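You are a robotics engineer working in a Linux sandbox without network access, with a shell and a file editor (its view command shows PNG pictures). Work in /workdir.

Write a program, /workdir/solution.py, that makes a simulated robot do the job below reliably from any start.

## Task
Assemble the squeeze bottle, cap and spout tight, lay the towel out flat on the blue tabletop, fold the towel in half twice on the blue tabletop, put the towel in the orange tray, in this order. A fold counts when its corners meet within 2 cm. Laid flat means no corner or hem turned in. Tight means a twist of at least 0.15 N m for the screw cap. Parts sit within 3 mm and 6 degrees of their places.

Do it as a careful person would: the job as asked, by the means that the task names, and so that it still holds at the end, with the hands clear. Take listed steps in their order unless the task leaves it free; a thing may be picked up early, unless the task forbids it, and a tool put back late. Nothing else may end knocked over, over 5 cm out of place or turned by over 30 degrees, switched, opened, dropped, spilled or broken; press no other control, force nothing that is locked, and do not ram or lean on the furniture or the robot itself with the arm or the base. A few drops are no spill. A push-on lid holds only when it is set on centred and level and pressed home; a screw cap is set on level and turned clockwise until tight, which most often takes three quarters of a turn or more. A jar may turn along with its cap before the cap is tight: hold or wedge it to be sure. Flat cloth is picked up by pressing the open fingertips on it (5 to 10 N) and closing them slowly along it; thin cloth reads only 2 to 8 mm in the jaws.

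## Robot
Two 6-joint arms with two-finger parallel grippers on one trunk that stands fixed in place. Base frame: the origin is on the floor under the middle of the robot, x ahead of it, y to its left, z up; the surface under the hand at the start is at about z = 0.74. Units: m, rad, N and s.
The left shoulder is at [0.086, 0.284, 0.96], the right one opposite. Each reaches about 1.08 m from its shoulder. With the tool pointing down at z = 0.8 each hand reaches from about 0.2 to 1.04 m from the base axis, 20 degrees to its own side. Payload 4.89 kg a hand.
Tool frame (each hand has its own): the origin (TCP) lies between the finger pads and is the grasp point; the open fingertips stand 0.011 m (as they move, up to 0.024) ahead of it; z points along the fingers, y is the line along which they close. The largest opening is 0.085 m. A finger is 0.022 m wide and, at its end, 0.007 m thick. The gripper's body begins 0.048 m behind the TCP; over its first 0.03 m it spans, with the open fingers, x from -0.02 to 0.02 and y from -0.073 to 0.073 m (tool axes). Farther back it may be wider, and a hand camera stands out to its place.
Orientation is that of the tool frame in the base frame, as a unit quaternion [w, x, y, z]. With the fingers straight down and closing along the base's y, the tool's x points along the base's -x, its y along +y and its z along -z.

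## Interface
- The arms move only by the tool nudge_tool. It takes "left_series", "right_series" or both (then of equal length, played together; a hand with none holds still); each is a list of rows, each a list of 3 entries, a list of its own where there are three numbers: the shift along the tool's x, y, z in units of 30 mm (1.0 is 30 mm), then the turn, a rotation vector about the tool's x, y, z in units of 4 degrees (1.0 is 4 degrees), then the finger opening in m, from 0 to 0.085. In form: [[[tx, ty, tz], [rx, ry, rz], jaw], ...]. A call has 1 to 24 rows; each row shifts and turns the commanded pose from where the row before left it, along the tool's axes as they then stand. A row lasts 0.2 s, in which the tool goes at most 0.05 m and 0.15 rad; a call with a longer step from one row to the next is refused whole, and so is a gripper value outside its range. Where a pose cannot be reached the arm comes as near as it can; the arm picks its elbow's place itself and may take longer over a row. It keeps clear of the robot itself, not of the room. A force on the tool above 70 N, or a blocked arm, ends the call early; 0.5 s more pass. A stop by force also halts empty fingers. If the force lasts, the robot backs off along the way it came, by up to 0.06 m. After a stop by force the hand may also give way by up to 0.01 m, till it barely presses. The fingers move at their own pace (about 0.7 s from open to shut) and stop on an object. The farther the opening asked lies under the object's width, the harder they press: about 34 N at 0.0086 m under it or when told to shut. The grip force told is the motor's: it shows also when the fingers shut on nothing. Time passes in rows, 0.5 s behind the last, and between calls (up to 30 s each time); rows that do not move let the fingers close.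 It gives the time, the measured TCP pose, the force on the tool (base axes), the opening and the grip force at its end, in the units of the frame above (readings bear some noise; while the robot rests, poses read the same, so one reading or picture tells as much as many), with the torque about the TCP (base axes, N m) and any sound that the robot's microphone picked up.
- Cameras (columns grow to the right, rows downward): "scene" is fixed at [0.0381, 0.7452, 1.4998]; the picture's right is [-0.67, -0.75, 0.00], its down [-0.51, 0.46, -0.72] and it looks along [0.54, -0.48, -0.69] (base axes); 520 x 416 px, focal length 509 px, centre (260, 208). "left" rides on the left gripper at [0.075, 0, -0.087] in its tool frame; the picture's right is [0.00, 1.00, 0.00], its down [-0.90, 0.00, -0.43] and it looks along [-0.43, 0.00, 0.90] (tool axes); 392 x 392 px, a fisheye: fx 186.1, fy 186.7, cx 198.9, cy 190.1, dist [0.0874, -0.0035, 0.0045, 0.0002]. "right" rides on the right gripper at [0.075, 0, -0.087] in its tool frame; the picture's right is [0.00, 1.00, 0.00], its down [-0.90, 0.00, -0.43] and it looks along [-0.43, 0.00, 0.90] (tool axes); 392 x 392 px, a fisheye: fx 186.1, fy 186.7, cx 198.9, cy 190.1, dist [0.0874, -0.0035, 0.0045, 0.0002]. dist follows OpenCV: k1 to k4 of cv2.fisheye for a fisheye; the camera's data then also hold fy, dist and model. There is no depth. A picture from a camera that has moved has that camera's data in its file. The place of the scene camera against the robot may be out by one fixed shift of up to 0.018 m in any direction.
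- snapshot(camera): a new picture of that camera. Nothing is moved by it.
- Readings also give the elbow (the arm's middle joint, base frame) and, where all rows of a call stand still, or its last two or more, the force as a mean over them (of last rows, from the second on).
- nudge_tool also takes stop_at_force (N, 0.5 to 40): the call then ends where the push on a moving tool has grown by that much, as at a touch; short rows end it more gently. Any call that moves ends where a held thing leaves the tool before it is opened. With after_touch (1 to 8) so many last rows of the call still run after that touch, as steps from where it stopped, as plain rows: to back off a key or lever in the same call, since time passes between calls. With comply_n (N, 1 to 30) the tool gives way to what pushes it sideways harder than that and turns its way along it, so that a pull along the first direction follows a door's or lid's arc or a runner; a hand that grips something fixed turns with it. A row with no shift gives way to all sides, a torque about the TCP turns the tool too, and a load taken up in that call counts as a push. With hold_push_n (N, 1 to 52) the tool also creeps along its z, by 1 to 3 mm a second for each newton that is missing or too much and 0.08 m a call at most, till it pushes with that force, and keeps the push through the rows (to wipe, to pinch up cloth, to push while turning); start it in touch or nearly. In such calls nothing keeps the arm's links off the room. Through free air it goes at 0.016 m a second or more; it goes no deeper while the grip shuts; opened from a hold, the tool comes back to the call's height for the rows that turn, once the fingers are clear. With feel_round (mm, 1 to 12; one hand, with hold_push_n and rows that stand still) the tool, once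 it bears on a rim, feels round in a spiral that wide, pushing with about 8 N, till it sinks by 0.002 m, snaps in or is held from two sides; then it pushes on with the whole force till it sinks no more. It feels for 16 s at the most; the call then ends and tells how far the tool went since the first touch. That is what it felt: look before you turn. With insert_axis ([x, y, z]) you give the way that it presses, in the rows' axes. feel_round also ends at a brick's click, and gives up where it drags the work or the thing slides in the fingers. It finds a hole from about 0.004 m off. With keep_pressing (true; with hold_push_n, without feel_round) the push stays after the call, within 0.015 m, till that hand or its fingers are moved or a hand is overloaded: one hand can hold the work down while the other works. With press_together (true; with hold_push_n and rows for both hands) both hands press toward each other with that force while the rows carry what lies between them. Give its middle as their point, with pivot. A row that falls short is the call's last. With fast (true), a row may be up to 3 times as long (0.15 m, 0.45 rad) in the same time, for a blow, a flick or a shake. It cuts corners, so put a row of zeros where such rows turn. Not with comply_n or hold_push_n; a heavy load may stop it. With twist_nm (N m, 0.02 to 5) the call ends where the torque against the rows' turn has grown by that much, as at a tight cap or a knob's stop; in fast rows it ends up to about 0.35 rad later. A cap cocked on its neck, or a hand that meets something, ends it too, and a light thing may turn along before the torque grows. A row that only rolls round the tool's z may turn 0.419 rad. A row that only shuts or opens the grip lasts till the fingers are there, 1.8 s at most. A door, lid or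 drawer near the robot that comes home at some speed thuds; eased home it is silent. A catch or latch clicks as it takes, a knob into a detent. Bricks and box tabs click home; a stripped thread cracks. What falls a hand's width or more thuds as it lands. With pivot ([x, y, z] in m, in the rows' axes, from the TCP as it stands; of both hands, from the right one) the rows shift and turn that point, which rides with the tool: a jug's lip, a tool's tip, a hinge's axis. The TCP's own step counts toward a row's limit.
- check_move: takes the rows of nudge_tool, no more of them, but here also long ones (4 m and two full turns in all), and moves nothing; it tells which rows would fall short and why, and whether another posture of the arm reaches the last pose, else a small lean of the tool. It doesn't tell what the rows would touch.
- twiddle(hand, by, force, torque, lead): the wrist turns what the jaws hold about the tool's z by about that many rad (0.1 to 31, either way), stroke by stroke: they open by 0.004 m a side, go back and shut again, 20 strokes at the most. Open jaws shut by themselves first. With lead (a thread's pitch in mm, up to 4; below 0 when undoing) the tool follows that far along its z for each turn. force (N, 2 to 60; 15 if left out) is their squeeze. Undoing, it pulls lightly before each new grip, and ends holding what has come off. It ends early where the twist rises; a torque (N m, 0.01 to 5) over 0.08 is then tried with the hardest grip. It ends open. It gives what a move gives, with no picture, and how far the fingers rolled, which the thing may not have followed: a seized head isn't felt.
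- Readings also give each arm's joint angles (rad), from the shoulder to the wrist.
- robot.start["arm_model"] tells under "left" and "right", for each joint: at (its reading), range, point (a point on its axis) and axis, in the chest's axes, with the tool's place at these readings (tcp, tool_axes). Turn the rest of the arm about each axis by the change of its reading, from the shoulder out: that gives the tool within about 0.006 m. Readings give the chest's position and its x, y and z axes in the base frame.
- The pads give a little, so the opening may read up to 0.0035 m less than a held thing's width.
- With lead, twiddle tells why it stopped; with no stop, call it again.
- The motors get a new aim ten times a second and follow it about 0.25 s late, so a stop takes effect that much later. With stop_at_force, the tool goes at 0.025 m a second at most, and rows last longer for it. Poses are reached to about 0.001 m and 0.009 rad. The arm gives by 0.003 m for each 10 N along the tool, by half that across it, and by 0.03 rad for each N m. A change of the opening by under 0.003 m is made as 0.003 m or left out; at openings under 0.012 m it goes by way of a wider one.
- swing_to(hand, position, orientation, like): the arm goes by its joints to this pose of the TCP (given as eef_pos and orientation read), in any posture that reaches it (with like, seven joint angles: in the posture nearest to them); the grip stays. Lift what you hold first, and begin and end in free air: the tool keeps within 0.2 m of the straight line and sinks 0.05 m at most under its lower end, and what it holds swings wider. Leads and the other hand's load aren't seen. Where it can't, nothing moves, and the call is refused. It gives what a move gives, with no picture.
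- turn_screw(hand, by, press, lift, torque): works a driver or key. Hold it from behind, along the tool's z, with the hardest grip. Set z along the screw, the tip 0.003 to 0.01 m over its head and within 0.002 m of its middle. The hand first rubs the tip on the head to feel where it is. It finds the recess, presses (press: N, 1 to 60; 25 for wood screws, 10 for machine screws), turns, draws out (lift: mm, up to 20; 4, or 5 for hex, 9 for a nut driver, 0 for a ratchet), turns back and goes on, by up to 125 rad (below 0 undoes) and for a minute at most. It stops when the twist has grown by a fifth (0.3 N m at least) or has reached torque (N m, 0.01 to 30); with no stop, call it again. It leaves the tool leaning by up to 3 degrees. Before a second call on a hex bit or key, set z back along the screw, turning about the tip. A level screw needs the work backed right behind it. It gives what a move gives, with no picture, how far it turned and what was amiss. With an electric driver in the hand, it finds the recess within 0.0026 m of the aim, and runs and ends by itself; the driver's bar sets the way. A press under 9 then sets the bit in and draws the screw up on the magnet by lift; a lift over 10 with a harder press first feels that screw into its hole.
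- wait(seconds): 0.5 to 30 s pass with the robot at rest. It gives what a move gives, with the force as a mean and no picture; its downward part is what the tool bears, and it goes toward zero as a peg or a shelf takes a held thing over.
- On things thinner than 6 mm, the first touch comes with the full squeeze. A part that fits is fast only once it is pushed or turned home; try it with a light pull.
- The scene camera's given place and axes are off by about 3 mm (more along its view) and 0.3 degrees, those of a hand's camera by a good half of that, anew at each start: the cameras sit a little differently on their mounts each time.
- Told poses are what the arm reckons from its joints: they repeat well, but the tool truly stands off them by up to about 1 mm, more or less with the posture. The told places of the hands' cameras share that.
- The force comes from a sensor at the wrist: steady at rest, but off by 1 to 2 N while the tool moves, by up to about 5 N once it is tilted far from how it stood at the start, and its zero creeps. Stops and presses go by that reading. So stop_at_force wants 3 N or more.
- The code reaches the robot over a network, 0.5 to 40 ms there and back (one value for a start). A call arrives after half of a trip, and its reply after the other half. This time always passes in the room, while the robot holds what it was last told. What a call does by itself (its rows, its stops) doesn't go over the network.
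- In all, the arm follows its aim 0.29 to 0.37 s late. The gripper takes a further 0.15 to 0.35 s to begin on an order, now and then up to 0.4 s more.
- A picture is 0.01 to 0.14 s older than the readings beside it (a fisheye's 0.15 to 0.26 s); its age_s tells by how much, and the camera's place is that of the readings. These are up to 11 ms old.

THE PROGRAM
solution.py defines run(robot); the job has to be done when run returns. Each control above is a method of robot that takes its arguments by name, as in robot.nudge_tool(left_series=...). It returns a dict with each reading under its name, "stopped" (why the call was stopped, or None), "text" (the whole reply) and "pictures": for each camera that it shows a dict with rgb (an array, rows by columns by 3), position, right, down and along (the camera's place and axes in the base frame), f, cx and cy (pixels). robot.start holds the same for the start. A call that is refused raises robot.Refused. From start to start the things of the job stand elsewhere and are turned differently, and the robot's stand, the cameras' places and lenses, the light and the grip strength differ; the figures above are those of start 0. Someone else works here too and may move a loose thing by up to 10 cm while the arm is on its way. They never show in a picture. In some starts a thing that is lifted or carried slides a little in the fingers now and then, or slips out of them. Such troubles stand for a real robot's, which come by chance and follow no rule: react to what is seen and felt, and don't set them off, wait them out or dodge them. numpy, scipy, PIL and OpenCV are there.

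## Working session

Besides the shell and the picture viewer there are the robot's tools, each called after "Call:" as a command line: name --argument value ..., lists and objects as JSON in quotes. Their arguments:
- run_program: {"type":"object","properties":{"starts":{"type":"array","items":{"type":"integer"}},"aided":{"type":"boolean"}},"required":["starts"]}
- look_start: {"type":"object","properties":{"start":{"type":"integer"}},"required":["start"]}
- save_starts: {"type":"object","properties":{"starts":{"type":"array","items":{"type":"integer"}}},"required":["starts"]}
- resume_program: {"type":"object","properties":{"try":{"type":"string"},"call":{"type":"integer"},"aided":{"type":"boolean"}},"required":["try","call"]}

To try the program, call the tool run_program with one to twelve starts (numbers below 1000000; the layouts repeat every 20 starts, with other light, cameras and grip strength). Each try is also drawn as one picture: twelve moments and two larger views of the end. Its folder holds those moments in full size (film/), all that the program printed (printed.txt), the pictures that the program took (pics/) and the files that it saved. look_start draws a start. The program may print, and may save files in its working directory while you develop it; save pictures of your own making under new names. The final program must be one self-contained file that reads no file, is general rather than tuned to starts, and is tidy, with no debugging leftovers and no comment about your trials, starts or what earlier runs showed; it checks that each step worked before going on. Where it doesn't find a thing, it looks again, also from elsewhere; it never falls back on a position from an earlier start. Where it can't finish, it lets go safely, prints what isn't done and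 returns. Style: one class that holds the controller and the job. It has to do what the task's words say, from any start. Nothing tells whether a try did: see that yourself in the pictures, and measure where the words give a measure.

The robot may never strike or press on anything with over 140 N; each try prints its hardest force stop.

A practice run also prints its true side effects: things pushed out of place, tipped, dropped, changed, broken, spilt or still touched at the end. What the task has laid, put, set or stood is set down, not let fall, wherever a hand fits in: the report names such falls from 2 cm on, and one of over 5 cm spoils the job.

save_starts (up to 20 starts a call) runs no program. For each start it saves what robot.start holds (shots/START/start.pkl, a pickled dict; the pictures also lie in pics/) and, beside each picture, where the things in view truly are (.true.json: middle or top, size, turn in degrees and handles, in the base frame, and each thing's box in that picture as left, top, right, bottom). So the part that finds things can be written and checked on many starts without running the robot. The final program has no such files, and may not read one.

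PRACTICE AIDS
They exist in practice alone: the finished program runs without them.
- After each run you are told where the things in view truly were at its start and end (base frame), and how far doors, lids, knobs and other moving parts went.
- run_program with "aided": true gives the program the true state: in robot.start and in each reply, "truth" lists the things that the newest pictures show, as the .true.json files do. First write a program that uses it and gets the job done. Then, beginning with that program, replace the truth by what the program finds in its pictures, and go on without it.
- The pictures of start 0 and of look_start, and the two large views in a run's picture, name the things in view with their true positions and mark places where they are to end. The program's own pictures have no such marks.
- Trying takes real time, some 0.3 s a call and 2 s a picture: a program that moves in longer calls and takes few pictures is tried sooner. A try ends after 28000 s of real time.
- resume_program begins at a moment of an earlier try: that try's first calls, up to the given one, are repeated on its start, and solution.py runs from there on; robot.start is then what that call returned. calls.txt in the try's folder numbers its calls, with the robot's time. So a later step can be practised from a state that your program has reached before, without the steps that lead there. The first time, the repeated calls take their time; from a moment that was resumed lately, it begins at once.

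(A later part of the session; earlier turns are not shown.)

```bash
cd /workdir; ls; wc -l src/*.py dev/*.py dev/*.sh; cat src/a_head.py
```

```text
__pycache__
dev
pics
runs
shots
solution.py
src
start0
tmp
   342 src/a_head.py
   133 src/b_motion.py
    89 src/c_survey.py
   177 src/d_bottle.py
   327 src/e_towel.py
   226 dev/base.py
    18 dev/bt.py
    10 dev/data.py
    20 dev/e1.py
    40 dev/e2.py
    20 dev/e3.py
    26 dev/e4.py
    17 dev/e5.py
    46 dev/e6.py
    25 dev/e7.py
    16 dev/mont.py
    74 dev/over.py
    16 dev/tflat.py
    12 dev/tfold.py
    19 dev/tspots.py
    20 dev/tstripe.py
    17 dev/tsurvey.py
    52 dev/tw.py
    16 dev/v1.py
    21 dev/v2.py
    21 dev/x1.py
    34 dev/x2.py
    66 dev/x3.py
    29 dev/x4.py
    83 dev/x5.py
    45 dev/x6.py
    13 dev/x7.py
    29 dev/y1.py
    40 dev/y10.py
    20 dev/y11.py
    25 dev/y12.py
    13 dev/y2.py
    17 dev/y3.py
    33 dev/y4.py
    29 dev/y5.py
    23 dev/y6.py
    27 dev/y7.py
    29 dev/y8.py
    50 dev/y9.py
     3 dev/mk.sh
     2 dev/sum.sh
     2 dev/tsum.sh
  2412 total
"""Assemble the squeeze bottle, lay the towel out, fold it twice and put it in the tray."""
from types import SimpleNamespace

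import cv2
import numpy as np
from scipy.optimize import least_squares
from scipy.spatial.transform import Rotation

HANDS = ("left", "right")
SIDE = {"left": 1.0, "right": -1.0}
UP = np.array([0.0, 0.0, 1.0])
LEFT = np.array([0.0, 1.0])
TABLE = 0.74
OPEN = 0.085
TIPS = 0.024
TRAVEL = TABLE + 0.23
ARM_BASE = {"left": np.array([0.06, 0.42]), "right": np.array([0.06, -0.42])}
TOWEL_LONG, TOWEL_SHORT, MARGIN = 0.435, 0.316, 0.021
INSET = 0.03

# Heights of the bottle's parts where they stand and where they belong.
NECK, SEATED_TUBE, TIGHT_CAP = TABLE + 0.128, TABLE + 0.130, TABLE + 0.140
LOOSE_TUBE, LOOSE_CAP, COLLAR = TABLE + 0.126, TABLE + 0.025, TABLE + 0.062

# Round marks: the radii of a dark middle and of the lighter band round it.
MOUTH = (0.006, 0.009, 0.010, 0.012)
BORE = (0.0, 0.002, 0.004, 0.009)
CAP_HOLE = (0.0, 0.003, 0.005, 0.009)

Failed = RuntimeError


def unit(v):
    v = np.asarray(v, float)
    return v / np.linalg.norm(v)


def norm(v):
    return float(np.linalg.norm(v))


def at(xy, z):
    return np.array([xy[0], xy[1], z], float)


def across(v):
    """The plane vector turned a quarter to the left."""
    return np.array([-v[1], v[0]], float)


def heading(v):
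    return float(np.arctan2(v[1], v[0]))


def wrap(angle):
    return (angle + np.pi) % (2 * np.pi) - np.pi


def turned(axis, angle):
    return Rotation.from_rotvec(unit(axis) * angle).as_matrix()


def down(yaw=0.0):
    """Tool axes with the fingers down and the camera looking along yaw."""
    return turned(UP, yaw) @ np.diag([-1.0, 1.0, -1.0])


def leaned(axes, toward, angle):
    """The axes with the fingertips swung by angle toward a direction of the plane."""
    return turned([toward[1], -toward[0], 0.0], angle) @ axes


def within_reach(hand, position):
    """The position, drawn in toward the arm's base as far as a hand that points down needs it."""
    offset = position[:2] - ARM_BASE[hand]
    limit = np.sqrt(0.835 - (position[2] - 0.71) ** 2)
    return at(ARM_BASE[hand] + offset * min(1.0, limit / norm(offset)), position[2])


def project(pic, points):
    """Pixels (column, row) of base-frame points in a hand camera's picture."""
    d = np.asarray(points, float) - pic["position"]
    x, y, z = d @ pic["right"], d @ pic["down"], d @ pic["along"]
    r = np.hypot(x, y) + 1e-12
    t = np.arctan2(r, z)
    s = t * (1 + np.polyval([*pic["dist"][::-1], 0.0], t * t)) / r
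    return np.stack([pic["cx"] - 0.5 + pic["f"] * x * s, pic["cy"] - 0.5 + pic["fy"] * y * s], -1)


def unhidden(pic, uv):
    """Which pixels show the room, not the open gripper or the lens's rim."""
    u, v = (uv[..., 0] - pic["cx"]) / pic["f"], (uv[..., 1] - pic["cy"]) / pic["fy"]
    rows, columns = pic["rgb"].shape[:2]
    inside = (uv[..., 0] > 1) & (uv[..., 0] < columns - 2) & (uv[..., 1] > 1) & (uv[..., 1] < rows - 2)
    return inside & (np.hypot(u, v) < 1.15) & ((v < 0.12) | (pic["open"] & (np.abs(u) < 0.3) & (v < 0.56)))


def colours(rgb):
    """Log red over blue, log green over blue and log brightness."""
    log = np.log(rgb.astype(np.float32) + 6)
    return np.stack([log[..., 0] - log[..., 2], log[..., 1] - log[..., 2], log.mean(-1)], -1)


def table_colour(pic):
    """The colour of the tabletop, which is the bluest large thing in any view."""
    c = colours(cv2.GaussianBlur(pic["rgb"], (0, 0), 1.5))[::2, ::2].reshape(-1, 3)
    c = c[c[:, 2] > 4.3]
    return np.median(c[c[:, 0] < np.percentile(c[:, 0], 8) + 0.12], axis=0)


def plan_view(pic, centre, half, cell, z=TABLE):
    """The picture laid on a level plane, with its colours relative to the tabletop's."""
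    steps = half - (np.arange(round(2 * half / cell)) + 0.5) * cell
    xy = np.stack(np.meshgrid(centre[0] + steps, centre[1] + steps, indexing="ij"), -1)
    uv = project(pic, np.dstack([xy, np.full(xy.shape[:2], z)])).astype(np.float32)
    rgb = cv2.remap(cv2.GaussianBlur(pic["rgb"], (0, 0), 0.6), uv[..., 0], uv[..., 1], cv2.INTER_LINEAR)
    warm, green, light = np.moveaxis(colours(rgb) - table_colour(pic), -1, 0)
    seen = unhidden(pic, uv)
    return SimpleNamespace(
        xy=xy, cell=cell, eye=pic["position"], rgb=rgb, seen=seen, warm=warm, green=green, light=light,
        blue=seen & (warm < 0.2) & (green < 0.3) & (light > -0.9),
        red=seen & (warm - green > 0.6) & (green < 0.48),
        orange=seen & (warm > 0.9) & (green > 0.52),
        yellow=seen & (warm > 0.65) & (green > 0.62 * warm),
        cap=seen & (green - warm > 0.3))


def sample(view, image, points):
    """The values of an image of a plan view at points of the plane."""
    index = np.round((view.xy[0, 0] - points) / view.cell).astype(int).clip(0, len(image) - 1)
    return image[index[..., 0], index[..., 1]]


def band_kernel(cell, inner, outer, sector=None):
    """A filter that averages over a ring, or over one eighth of it."""
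    steps = np.arange(-round(outer / cell), round(outer / cell) + 1) * cell
    x, y = np.meshgrid(steps, steps, indexing="ij")
    kernel = (np.hypot(x, y) >= inner) & (np.hypot(x, y) <= outer)
    if sector is not None and inner > 0:
        kernel &= np.abs(wrap(np.arctan2(y, x) - sector * np.pi / 4)) <= np.pi / 8
    return (kernel / kernel.sum()).astype(np.float32)


def band_mean(view, image, inner, outer, sector=None):
    return cv2.filter2D(image.astype(np.float32), -1, band_kernel(view.cell, inner, outer, sector))


def peaks(view, score, least, apart=0.03):
    """The places where a score is highest, best first."""
    score, found = score.copy(), []
    while score.max() > least and len(found) < 3:
        found.append(view.xy.reshape(-1, 2)[score.argmax()])
        score[np.linalg.norm(view.xy - found[-1], axis=-1) < apart] = least
    return found


def find_mark(pic, guess, z, radii, reach):
    """The middle of a round mark at height z within reach of a guess, or None."""
    view = plan_view(pic, guess, reach + 0.015, 0.0004, z)
    inner, outer = (np.array([band_mean(view, view.light, *band, k) for k in range(8)]) for band in (radii[:2], radii[2:]))
    contrast = np.sort(outer - inner, axis=0)
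    if radii is CAP_HOLE:
        coloured = band_mean(view, view.cap, 0.004, 0.014) > 0.6
    else:
        coloured = band_mean(view, view.seen & (np.abs(view.warm - 0.36) < 0.14), 0.0, 0.0105) > 0.9
    even = (contrast[:3].mean(0) - 2 * outer.std(0)) * (coloured & (np.linalg.norm(view.xy - guess, axis=-1) < reach))
    if even.max() < 0.19:
        return None
    near = np.linalg.norm(view.xy - view.xy.reshape(-1, 2)[even.argmax()], axis=-1) < 0.003
    score = contrast.mean(0)[near]
    return np.average(view.xy[near], axis=0, weights=(score - 0.7 * score.max()).clip(0))


def find_spout(pic, guess, reach):
    """The middle of the spout's collar and the heading of its nozzle, seen from straight above, or None."""
    view = plan_view(pic, guess, reach + 0.03, 0.0004, COLLAR)
    stout = band_mean(view, view.yellow, 0.0, 0.0065) * (band_mean(view, view.cap, 0.0, 0.02) < 0.02)
    stout[np.linalg.norm(view.xy - guess, axis=-1) > reach] = 0
    if stout.max() < 0.7:
        return None
    spout = blob(view.yellow, stout == stout.max())
    stem = view.xy[spout & (stout > 0.9 * stout.max())].mean(0)
    nozzle = view.xy[spout & (np.linalg.norm(view.xy - stem, axis=-1) > 0.009)]
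    if len(nozzle) < 30:
        return None
    along = unit(nozzle.mean(0) - stem)
    back = np.percentile((view.xy[spout] - stem) @ along, 0.7)
    return stem + (back + 0.006) * along, heading(along)


def bottle_likeness(pic, places):
    """How well the picture fits a bottle that stands at each of the places, and where it can tell."""
    rows, columns = pic["rgb"].shape[:2]
    warm = (colours(cv2.GaussianBlur(pic["rgb"], (0, 0), 0.6)) - table_colour(pic))[..., 0]
    white, blue = np.abs(warm - 0.36) < 0.14, warm < 0.2
    ray = places - pic["position"][:2]
    side = ray[..., ::-1] * [-1, 1] / (np.linalg.norm(ray, axis=-1, keepdims=True) + 1e-9)

    def share(mask, spots):
        uv = np.array([project(pic, np.dstack([places + offset * side, np.full(places.shape[:2], TABLE + z)]))
                       for offset, z in spots])
        hit = mask[uv[..., 1].round().astype(int).clip(0, rows - 1), uv[..., 0].round().astype(int).clip(0, columns - 1)]
        return hit.mean(0), unhidden(pic, uv).all(0)

    inside, seen = share(white, [(s * 0.022, z) for s in (-1, 0, 1) for z in (0.003, 0.03, 0.09)] + [(0, 0.11), (0, 0.127)])
    beside, _ = share(blue, [(s * 0.037, z) for s in (-1, 1) for z in (0.003, 0.03, 0.06, 0.09)])
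    return inside ** 3 * (0.3 + 0.7 * beside), seen


def disc(size):
    size = max(1, round(size)) | 1
    return cv2.getStructuringElement(cv2.MORPH_ELLIPSE, (size, size))


def opened(mask, size):
    return cv2.morphologyEx(mask.astype(np.uint8), cv2.MORPH_OPEN, disc(size)) > 0


def hull(mask):
    if not mask.any():
        return mask
    return cv2.fillConvexPoly(np.zeros(mask.shape, np.uint8), cv2.convexHull(cv2.findNonZero(mask.astype(np.uint8))), 1) > 0


def grown(mask, size):
    return cv2.dilate(mask.astype(np.uint8), disc(size)) > 0


def filled(mask):
    outlines, _ = cv2.findContours(mask.astype(np.uint8), cv2.RETR_EXTERNAL, cv2.CHAIN_APPROX_NONE)
    return cv2.drawContours(np.zeros(mask.shape, np.uint8), outlines, -1, 1, -1) > 0


def blob(mask, weight):
    """The connected part of mask that holds the most of weight; empty if none holds any."""
    count, labels = cv2.connectedComponents(mask.astype(np.uint8))
    score = np.bincount(labels[mask & weight], minlength=count)
    return (labels == score.argmax()) & mask


def outline(view, mask):
    """The points round a connected mask, in order."""
    lines, _ = cv2.findContours(mask.astype(np.uint8), cv2.RETR_EXTERNAL, cv2.CHAIN_APPROX_NONE)
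    line = max(lines, key=len)[:, 0]
    return view.xy[line[:, 1], line[:, 0]]


def farthest(points, direction, depth=0.001):
    """The middle of the points that lie farthest along a direction."""
    reach = points @ unit(direction)
    best = points[reach.argmax()]
    return points[(reach >= reach.max() - depth) & (np.linalg.norm(points - best, axis=1) < 0.02)].mean(0)


def fit_line(points):
    middle = points.mean(0)
    return middle, np.linalg.svd(points - middle, full_matrices=False)[2][0]


def fit_box(points):
    """Middle, long axis, length and width of the smallest rectangle round the points."""
    (x, y), (a, b), angle = cv2.minAreaRect((points * 1000).astype(np.float32))
    axis = np.array([np.cos(np.radians(angle)), np.sin(np.radians(angle))])
    return np.array([x, y]) / 1000, axis if a >= b else across(axis), max(a, b) / 1000, min(a, b) / 1000


def inside(box, points, margin=0.0):
    offset = points - box.middle
    return (np.abs(offset @ box.axis) < box.length / 2 + margin) & (np.abs(offset @ across(box.axis)) < box.width / 2 + margin)


def behind(view, box):
    """Where a box that stands on the table covers a plan view."""
    shares = np.linspace(0, box.height / (view.eye[2] - TABLE), 3)
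    return np.any([inside(box, view.xy + (view.eye[:2] - view.xy) * s, 0.004) for s in shares], axis=0)


def measure_towel(view, mask):
    """The box round the towel's outline, the outline's corners (far or near, left or right) and how well they fill the box."""
    rim = outline(view, mask)
    middle, axis, _, _ = fit_box(rim)
    axis = max(axis, across(axis), key=lambda a: abs(a[1]))
    left = axis * np.sign(axis[1])
    far = -across(left)
    depth, breadth = np.ptp(rim @ far), np.ptp(rim @ left)
    corners = {(i, j): farthest(rim, i * far + j * left) for i in (-1, 1) for j in (-1, 1)}
    blunt = max(norm(middle + (i * depth * far + j * breadth * left) / 2 - c) for (i, j), c in corners.items())
    area = mask.sum() * view.cell ** 2
    return SimpleNamespace(view=view, mask=mask, stripes=opened(view.red & mask, 9), rim=rim, middle=middle, left=left, far=far,
                           corners=corners, depth=depth, breadth=breadth, blunt=blunt, fill=area / (depth * breadth),
                           spread=area / (TOWEL_LONG * TOWEL_SHORT))


def hem_lies_out(towel, end):
    """Whether the near (-1) or far (1) hem shows at full length, with its whole white margin outside the stripe."""
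    right, left = towel.corners[end, -1], towel.corners[end, 1]
    if norm(left - right) < TOWEL_LONG - 0.012:
        return False
    along = unit(left - right)
    steps, offsets = np.arange(0.006, norm(left - right) - 0.006, 0.004), np.arange(-0.07, 0.05, 0.001)
    points = right + steps[:, None, None] * along - end * offsets[None, :, None] * across(along)
    hem, stripe = (np.where(sample(towel.view, image, points), offsets, np.nan) for image in (towel.mask, towel.stripes))
    return bool((np.fmax.reduce(hem, axis=1) - np.fmax.reduce(stripe, axis=1) >= MARGIN - 0.005).all())


def stripe_pieces(towel):
    """The long pieces of stripe that run sideways, longest first, each with a spot inside either end and its side, near (-1) or far (1)."""
    count, labels = cv2.connectedComponents(towel.stripes.astype(np.uint8))
    pieces = []
    for label in range(1, count):
        points = towel.view.xy[labels == label]
        middle, along = fit_line(points)
        reach = (points - middle) @ along * np.copysign(1, along[1])
        if np.ptp(reach) > 0.22 and abs(along[1]) > 0.6:
            right, left = (points[np.abs((s * reach).max() - INSET - s * reach) < 0.012].mean(0) for s in (-1, 1))
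            end = 1 if (towel.view.xy[towel.mask].mean(0) - right) @ across(left - right) > 0 else -1
            pieces.append(SimpleNamespace(length=np.ptp(reach), right=right, left=left, end=end))
    return sorted(pieces, key=lambda p: -p.length)


def trailing_path(start, end, length):
    """A path for cloth that hangs by that length: its lower end is set down and dragged, and the rest follows."""
    way, spare = np.sign(end - start), abs(end - start) - length
    path = [(start, length + 0.03), (start + 0.01 * way, length + 0.01), (start + 0.06 * way, length - 0.02),
            (start + (0.06 + spare) * way, length - 0.04), (end - 0.015 * way, 0.024), (end, 0.009)]
    return [(depth, 0, height, 0) for depth, height in path]


def hem_path(end, overhang):
    """A path that lays the towel down by one hem. The other trails, drawn over the table's edge or dragged on the top."""
    length = TOWEL_SHORT - 0.052
    if end < 0:
        return trailing_path(*((0.31, -0.012) if overhang else (0.35, 0.05)), length)
    return [(depth, 0, height, 0) for depth, height in ((-0.06, 0.32), (-0.06, 0.17), (0.03, 0.16), (0.2, 0.09), (0.295, 0.024), (0.31, 0.009))]


def sideways_path(end, side, slack):
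    """A path that lays the towel down so that the side that dangles trails as well."""
    path = [(0.0, 1, 0.35), (0.02, 1, 0.29), (0.08, 1, 0.24), (0.19, 1, 0.17), (0.23, 0.7, 0.12), (0.29, 0.07, 0.03), (0.30, 0, 0.009)]
    return [(0.01 + way if end > 0 else 0.35 - way, side * (min(0.14, 2 * slack + 0.02) * trail - slack), height, 0) for way, trail, height in path]
```

```bash
cd /workdir; cat src/b_motion.py src/c_survey.py
```

```text
class Job:
    """The controller of both arms and the steps of the job."""

    def __init__(self, robot):
        self.robot = robot
        self.now = robot.start
        self.jaw = {h: OPEN if self.width(h) > 0.08 else 0.0 for h in HANDS}
        self.mount = {h: np.zeros(3) for h in HANDS}
        self.map = None
        self.edge = None
        self.places = {}
        self.held_end = 1
        self.misses = self.passes = self.short_passes = self.slack = 0
        self.doubled = self.last_loose = None
        self.done = [False] * 4

    # ---- readings and motion ----

    def call(self, name, **arguments):
        reply = getattr(self.robot, name)(**arguments)
        if "left_eef_pos" in reply:
            self.now = reply
        return reply

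    def pos(self, hand):
        return np.array(self.now[hand + "_eef_pos"], float)

    def axes(self, hand):
        return Rotation.from_quat(np.roll(self.now[hand + "_orientation"], -1)).as_matrix()

    def width(self, hand):
        return self.now[hand + "_grip_width"]

    def force(self, hand):
        return np.array(self.now[hand + "_force"], float)

    def picture(self, hand):
        pic = dict(self.call("snapshot", camera=hand)["pictures"][hand], open=self.width(hand) > 0.08)
        pic["position"] = pic["position"] + self.axes(hand) @ self.mount[hand]
        return pic

    def rows(self, hand, poses):
        """The rows that lead from the hand's present pose through (position, axes, jaw) poses."""
        p, r = self.pos(hand), self.axes(hand)
        rows = []
        for q, s, jaw in poses:
            turn = Rotation.from_matrix(r.T @ s).as_rotvec() / np.radians(4)
            rows.append([(r.T @ (q - p) / 0.03).tolist(), turn.tolist(), float(jaw)])
            p, r = q, s
        return rows

    def sampled(self, stations, step, turn):
        """Stations ({hand: (position, axes, jaw)}, any of them None to keep it) cut into rows' worth of poses."""
        last = {h: (self.pos(h), self.axes(h), self.jaw[h]) for h in HANDS if any(h in s for s in stations)}
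        poses = []
        for station in stations:
            goal = {h: tuple(old if new is None else np.asarray(new, float)
                             for old, new in zip(last[h], (*station.get(h, ()), None, None, None))) for h in last}
            spin = {h: [Rotation.from_matrix(pose[h][1] @ down().T).as_rotvec() for pose in (last, goal)] for h in last}
            length = max(max(norm(goal[h][0] - last[h][0]) / step, norm(spin[h][1] - spin[h][0]) / turn) for h in last)
            count = max(1, int(np.ceil(length - 1e-6)))
            for t in np.arange(1, count + 1) / count:
                poses.append({h: ((1 - t) * last[h][0] + t * goal[h][0],
                                  Rotation.from_rotvec((1 - t) * spin[h][0] + t * spin[h][1]).as_matrix() @ down(),
                                  goal[h][2]) for h in last})
            last = goal
        return poses

    def play(self, series, **options):
        """Run {hand: rows}. True if a touch or twist that was asked for ended it; any other stop is an error."""
        stopped = self.call("nudge_tool", **{h + "_series": rows for h, rows in series.items()}, **options)["stopped"]
        self.jaw.update({h: rows[-1][2] for h, rows in series.items()})
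        if stopped and "asked" not in stopped:
            raise Failed(stopped)
        return bool(stopped)

    def miss(self, station):
        return max(max(norm(self.pos(h) - p), 0.05 * Rotation.from_matrix(self.axes(h).T @ r).magnitude())
                   for h, (p, r, _) in station.items())

    def move(self, *stations, step=0.04, turn=0.115, rest=0, within=0.005, **options):
        """Go through the stations in straight lines. True if a touch that was asked for ended it."""
        poses = self.sampled(stations, step, turn)
        poses += poses[-1:] * rest
        for first in range(0, len(poses), 24):
            part = poses[first:first + 24]
            if self.play({h: self.rows(h, [p[h] for p in part]) for h in part[0]}, **options):
                return True
            if self.miss(part[-1]) > within:
                self.call("wait", seconds=0.5)
            if self.miss(part[-1]) > 0.03:
                raise Failed("a pose is out of reach")
        if self.miss(poses[-1]) > within:
            mend = self.sampled(poses[-1:] * 2, step, turn)[:24]
            if self.play({h: self.rows(h, [p[h] for p in mend]) for h in mend[0]}, **options):
                return True
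            if self.miss(poses[-1]) > 0.012:
                raise Failed("a pose is out of reach")
        return False

    def go(self, hand, position=None, axes=None, jaw=None, **options):
        return self.move({hand: (position, axes, jaw)}, **options)

    def shift(self, hand, by, **options):
        return self.go(hand, self.pos(hand) + by, **options)

    def stand(self, hand, jaws, **options):
        """Rows that only set the fingers."""
        return self.play({hand: [[[0, 0, 0], [0, 0, 0], float(w)] for w in jaws]}, **options)

    def lower(self, hand, z, force=4, step=0.003):
        """Go straight down to z at most. True if the hand met something."""
        return self.go(hand, at(self.pos(hand), z), step=step, stop_at_force=force)

    def can_reach(self, *stations):
        """Whether the arms get through the stations in straight lines."""
        series = {h + "_series": self.rows(h, [(*s[h][:2], self.jaw[h]) for s in stations]) for h in stations[0]}
        return "fall short" not in self.call("check_move", **series)["text"]

    def rise(self, height, hands=HANDS):
        low = {h: (within_reach(h, at(self.pos(h), height)),) for h in hands if self.pos(h)[2] < height - 0.005}
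        if low:
            self.move(low, step=0.03)

    def travel(self, hand, position, axes, jaw=None, height=TRAVEL, **options):
        """Go up, across and down to a pose."""
        level = max(height, position[2])
        self.move({hand: (within_reach(hand, at(self.pos(hand), max(level, self.pos(hand)[2]))),)},
                  {hand: (within_reach(hand, at(position, level)), axes, jaw)}, {hand: (position,)}, rest=1, **options)

    def parked(self, hand):
        return np.array([0.40, SIDE[hand] * 0.52, TABLE + 0.30]), down(), OPEN

    # ---- the table as a whole ----

    def survey(self, hands=HANDS):
        """Look over the table from high up: its bare top, its front edge, the tray and where the parts may be."""
        self.rise(TABLE + 0.30, hands)
        pics = []
        for x, y in ((0.52, 0.44), (0.76, 0.54), (0.72, 0.22)):
            self.move({h: (np.array([x, SIDE[h] * y, TABLE + 0.35]), down()) for h in hands}, rest=1)
            pics += [self.picture(h) for h in hands]
        if "right" in hands:
            self.go("right", *self.parked("right"))
            self.places["tray"] = self.find_tray(pics)
        self.read_table(pics)

    def read_table(self, pics):
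        views = [plan_view(pic, (0.7, 0.0), 0.85, 0.0025) for pic in pics]
        view = views[0]
        bare = opened(np.any([v.blue for v in views], axis=0), 3)
        bare = blob(bare, bare)
        x, y = view.xy[..., 0], view.xy[..., 1]
        edge = float(np.median(np.where(bare, x, 9.0).min(0)[bare.any(0)]))
        top = (x > edge + 0.008) & (y > y[bare].min() + 0.015) & (y < y[bare].max() - 0.015)
        view.things = opened(top & ~bare, 3)
        self.map, self.edge = view, edge
        small = top & (band_mean(view, opened(view.things, 0.11 / view.cell), 0.0, 0.03) < 0.75)
        small &= np.linalg.norm(view.xy - ARM_BASE["left"], axis=-1) < 0.92
        around = small * band_mean(view, bare, 0.025, 0.055)
        uncapped = self.agreed(pics, COLLAR, "cap", 0.02) < 0.01
        self.leads = {"cap": peaks(view, self.agreed(pics, LOOSE_CAP, "cap", 0.014) * around.clip(0) ** 0.5, 0.15),
                      "spout": peaks(view, self.agreed(pics, COLLAR, "yellow", 0.007) * around * uncapped, 0.03)}
        coarse = SimpleNamespace(xy=view.xy[::2, ::2])
        likeness, seen = np.array([bottle_likeness(pic, coarse.xy) for pic in pics]).swapaxes(0, 1)
        covered = small & (band_mean(view, view.things, 0.0, 0.02) > 0.8)
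        alone = covered * band_mean(view, bare, 0.04, 0.06).clip(0) ** 0.5
        self.leads["bottle"] = peaks(coarse, (likeness * seen).sum(0) / (seen.sum(0) + 0.5) * alone[::2, ::2], 0.25)

    def agreed(self, pics, z, colour, radius):
        """The share of a colour round each place at height z, as the pictures that show the place agree on it."""
        views = [plan_view(pic, (0.7, 0.0), 0.85, 0.0025, z) for pic in pics]
        shares = np.array([band_mean(v, getattr(v, colour), 0.0, radius) for v in views])
        return (shares.clip(0) ** 0.5).sum(0) ** 2 / (np.sum([v.seen for v in views], axis=0) + 0.5) ** 2

    def find_tray(self, pics):
        """The middle of the tray and the direction of its long side."""
        views = [plan_view(pic, (0.7, 0.0), 0.85, 0.0025, TABLE + 0.035) for pic in pics]
        votes = np.sum([v.orange for v in views], axis=0)
        against = np.sum([v.blue for v in views], axis=0)
        mask = opened((votes > 0) & (against == 0), 5)
        mask = blob(mask, mask)
        middle, axis, length, width = fit_box(views[0].xy[mask]) if mask.any() else (None, None, 0, 0)
        if width < 0.18:
            raise Failed("the tray is not in sight")
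        return SimpleNamespace(middle=middle, axis=axis * np.sign(axis[0]), length=length, width=width, height=0.035)

    def locate_tray(self):
        """Look at the tray again, as it may have been moved."""
        for _ in range(3):
            old = self.places["tray"].middle
            self.places["tray"] = self.find_tray([self.look_down(old)])
            if norm(self.places["tray"].middle - old) < 0.02:
                return

    def lane(self):
        """The y of the strip beside the tray where the towel is worked on."""
        tray = self.places["tray"]
        rim = tray.middle[1] + (abs(tray.axis[0]) * tray.width + abs(tray.axis[1]) * tray.length) / 2
        return rim + TOWEL_LONG / 2 + 0.022

    def room(self, *ignored):
        """The distance of each place from the nearest thing, leaving out what lies in the (middle, radius) discs."""
        free = ~self.map.things
        for middle, radius in ignored:
            free |= np.linalg.norm(self.map.xy - middle, axis=-1) < radius
        return cv2.distanceTransform(free.astype(np.uint8), cv2.DIST_L2, 5) * self.map.cell

    def mark(self, middle, radius, taken):
        self.map.things[np.linalg.norm(self.map.xy - middle, axis=-1) < radius] = taken

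    def roomy_axes(self, spot, radius):
        """Downward axes that keep the fingers and the camera clear of whatever stands round a spot."""
        room = self.room((spot, radius))
        hand = np.array([[0, 0.035], [0, -0.035], [0, 0.06], [0, -0.06], [-0.05, 0], [-0.075, 0.015], [-0.075, -0.015], [-0.095, 0]])

        def cost(yaw):
            clear = sample(self.map, room, spot + hand @ turned(UP, yaw)[:2, :2].T)
            return ((0.04 - clear).clip(0) ** 2).sum() + 2e-5 * abs(yaw)

        return down(min(np.radians(np.arange(-135, 136, 15)), key=cost))
```

```bash
cd /workdir; cat src/d_bottle.py
```

```text
    # ---- finding the bottle's parts ----

    def look_at(self, name, guess):
        """Look closely near a guess with the left hand. The part's place, or None if it isn't there."""
        hand = "left"
        if name == "spout":
            self.travel(hand, within_reach(hand, at(guess, TRAVEL - 0.04) - [0, 0.075, 0]), down(-np.pi / 2))
            found = find_spout(self.picture(hand), guess, 0.05)
            if found is None:
                return None
            self.nozzle = found[1]
            return found[0]
        z, radii, height = {"bottle": (NECK, MOUTH, 0.09), "tube": (LOOSE_TUBE, BORE, 0.09), "cap": (LOOSE_CAP, CAP_HOLE, 0.17),
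                            "seated tube": (SEATED_TUBE, BORE, 0.11), "tight cap": (TIGHT_CAP, CAP_HOLE, 0.10)}[name]
        self.travel(hand, within_reach(hand, at(guess, z + height) + [0.015, 0, 0]), down())
        return find_mark(self.picture(hand), guess, z, radii, 0.03)

    def pinpoint(self, name, guess):
        """The part's place, looked at again until it lies where the camera was aimed."""
        for _ in range(3):
            place = self.look_at(name, guess)
            if place is None or norm(place - guess) < 0.006:
                return place
            guess = place
        return place

    def locate(self, name, hands=HANDS):
        """Find a part where it was last seen, else look over the table again."""
        key = {"seated tube": "bottle", "tight cap": "bottle"}.get(name, name)
        for _ in range(3):
            if name == "tube":
                spout = self.locate("spout", hands)
                guesses = [spout - 0.046 * np.array([np.cos(self.nozzle), np.sin(self.nozzle)])]
            else:
                guesses = self.leads[key]
            for guess in guesses:
                place = self.pinpoint(name, guess)
                if place is not None:
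                    self.leads[key] = [place]
                    return place
            self.survey(hands)
        raise Failed(f"the {name} is not in sight")

    def calibrate(self, neck):
        """Find how the left camera truly sits, from views of the bottle's mouth with the wrist turned."""
        hand, lines, seen = "left", [], []
        for yaw, ahead in ((np.pi / 2, 0.0), (0.0, 0.075), (-np.pi / 2, 0.0)):
            self.go(hand, at(neck, NECK + 0.09) - ahead * down(yaw)[:, 0], down(yaw), rest=2)
            pic = self.picture(hand)
            place = find_mark(pic, neck, NECK, MOUTH, 0.01)
            if place is None:
                return
            slope = (place - pic["position"][:2]) / (pic["position"][2] - NECK)
            lines.append(np.hstack([np.eye(2), -np.column_stack([np.eye(2), slope]) @ self.axes(hand)]))
            seen.append(place)
        solution = np.linalg.lstsq(np.vstack(lines), np.concatenate(seen), rcond=None)[0]
        if norm(solution[2:]) < 0.008:
            self.mount[hand] = self.mount[hand] + solution[2:]
            self.leads["bottle"] = [solution[:2]]

    # ---- the bottle ----

    def grasp(self, place, z, axes, size, squeeze=0.0):
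        """Take a standing part of that size from above with the left hand, the TCP at height z."""
        hand = "left"
        self.travel(hand, at(place, z + 0.035), axes, size + 0.018, height=min(TRAVEL, self.pos(hand)[2]), within=0.0006)
        if self.lower(hand, z, step=0.005):
            raise Failed("the fingers met something on the way down")
        self.go(hand, at(place, z), axes, within=0.0005)
        self.stand(hand, [size + 0.006, squeeze, squeeze])
        self.expect_grip(size)

    def expect_grip(self, size):
        if abs(self.width("left") - size) > 0.003:
            raise Failed("the part is not in the fingers")

    def release(self, size):
        self.stand("left", [size + 0.016] * 2)
        self.rise(TRAVEL, ["left"])

    def work_spot(self, bottle):
        """A place for the bottle near the front edge, off the towel's lane and with room for both hands."""
        room = self.room((bottle, 0.05))
        spots = np.array([(self.edge + x, self.lane() + y) for x in (0.06, 0.08, 0.10, 0.12) for y in np.arange(0.32, 0.52, 0.01)])

        def cost(spot):
            behind = spot - np.outer([0.08, 0.12, 0.16], unit(spot - ARM_BASE["right"]))
            return (30 * max(0.0, 0.11 - sample(self.map, room, spot)) + 3 * (0.04 - sample(self.map, room, behind)).clip(0).sum()
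                    + 10 * max(0.0, norm(spot - ARM_BASE["right"]) - 1.04) + spot[1] + 0.5 * spot[0])

        return min(spots, key=cost)

    def place_bottle(self):
        hand = "left"
        bottle = self.locate("bottle")
        spot = self.work_spot(bottle)
        if norm(spot - bottle) > 0.02:
            way = sample(self.map, self.room((bottle, 0.05)), np.linspace(bottle, spot, 60))
            grip = NECK + 0.01
            carry = grip + (0.012 if way.min() > 0.04 else 0.15)
            self.grasp(bottle, grip, self.roomy_axes(bottle, 0.05), 0.0246)
            self.move({hand: (at(bottle, carry),)}, {hand: (at(spot, carry),)}, {hand: (at(spot, grip + 0.012),)}, step=0.025, rest=1)
            self.lower(hand, grip - 0.006, force=3)
            self.release(0.0246)
            self.mark(bottle, 0.05, False)
            self.mark(spot, 0.035, True)
            self.leads["bottle"] = [spot]
            bottle = self.locate("bottle")
        self.calibrate(bottle)

    def fit_tube(self):
        hand = "left"
        tube = self.locate("tube")
        self.grasp(tube, LOOSE_TUBE + 0.019, down(), 0.0236, squeeze=0.018)
        neck = self.leads["bottle"][0]
        self.go(hand, at(tube, NECK + 0.165), step=0.015)
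        self.go(hand, at(neck, NECK + 0.165) + [0.03, 0, 0], step=0.03, rest=2)
        seen = find_mark(self.picture(hand), neck, NECK, MOUTH, 0.03)
        if seen is None:
            raise Failed("the bottle has moved")
        neck = neck if norm(seen - neck) < 0.0015 else seen
        self.go(hand, at(neck, NECK + 0.15), down(), within=0.0005, rest=1)
        self.go(hand, at(neck, NECK + 0.045), step=0.005, stop_at_force=3)
        self.go(hand, at(neck, NECK + 0.04), down(), within=0.0005)
        self.lower(hand, NECK + 0.018, step=0.002)
        self.release(0.0236)
        self.locate("seated tube")

    def hold_axes(self, bottle):
        toward = unit(bottle - ARM_BASE["right"])
        return leaned(down(heading(toward)), toward, np.radians(60))

    def hold_bottle(self, bottle):
        """Steady the bottle from the side with the right hand."""
        axes = self.hold_axes(bottle)
        grip = at(bottle, TABLE + 0.06) - 0.008 * axes[:, 2]
        before = grip - 0.07 * at(unit(axes[:2, 2]), 0)
        self.move({"right": (before + 0.15 * UP, axes, OPEN)}, {"right": (before,)}, rest=1)
        if self.go("right", grip, step=0.005, stop_at_force=4):
            raise Failed("the holding hand met something")
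        self.stand("right", [0.07, 0.06, 0.05, 0.05])
        if self.width("right") < 0.051:
            raise Failed("the bottle is not in the holding hand")

    def free_bottle(self):
        back = -0.07 * at(unit(self.axes("right")[:2, 2]), 0)
        self.stand("right", [0.06, OPEN, OPEN])
        self.move({"right": (self.pos("right") + back,)}, {"right": (self.pos("right") + back + 0.15 * UP,)}, step=0.02)
        self.go("right", *self.parked("right"))

    def fit_cap(self):
        hand = "left"
        cap = self.locate("cap")
        self.grasp(cap, LOOSE_CAP + 0.008, self.roomy_axes(cap, 0.025), 0.0328)
        self.mark(cap, 0.025, False)
        self.hold_bottle(self.locate("seated tube"))
        neck = self.locate("seated tube", ["left"])
        self.go(hand, at(neck, NECK + 0.043), down(), within=0.0005, rest=1)
        self.lower(hand, NECK + 0.015, step=0.002)
        self.stand(hand, [0.0] * 4, hold_push_n=6)
        self.play({hand: [[[0, 0, 0], [0, 0, 2.0], 0.0]] * 8}, hold_push_n=6, twist_nm=0.3)
        reply = self.call("twiddle", hand=hand, by=20, force=15, torque=0.25, lead=3)
        self.release(0.034)

    def fit_spout(self):
        hand = "left"
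        stem = self.locate("spout", ["left"])
        self.grasp(stem, COLLAR + 0.017, down(self.nozzle), 0.0127)
        self.shift(hand, 0.02 * UP, step=0.004)
        hole = self.locate("tight cap", ["left"])
        self.go(hand, at(hole, TIGHT_CAP + 0.044), down(), within=0.0004, rest=1)
        self.lower(hand, TIGHT_CAP + 0.02, step=0.002)
        for push in (8, 16, 24):
            self.stand(hand, [0.0] * 6, hold_push_n=push)
        self.shift(hand, 0.008 * UP, step=0.002, within=1)
        self.release(0.0127)
```

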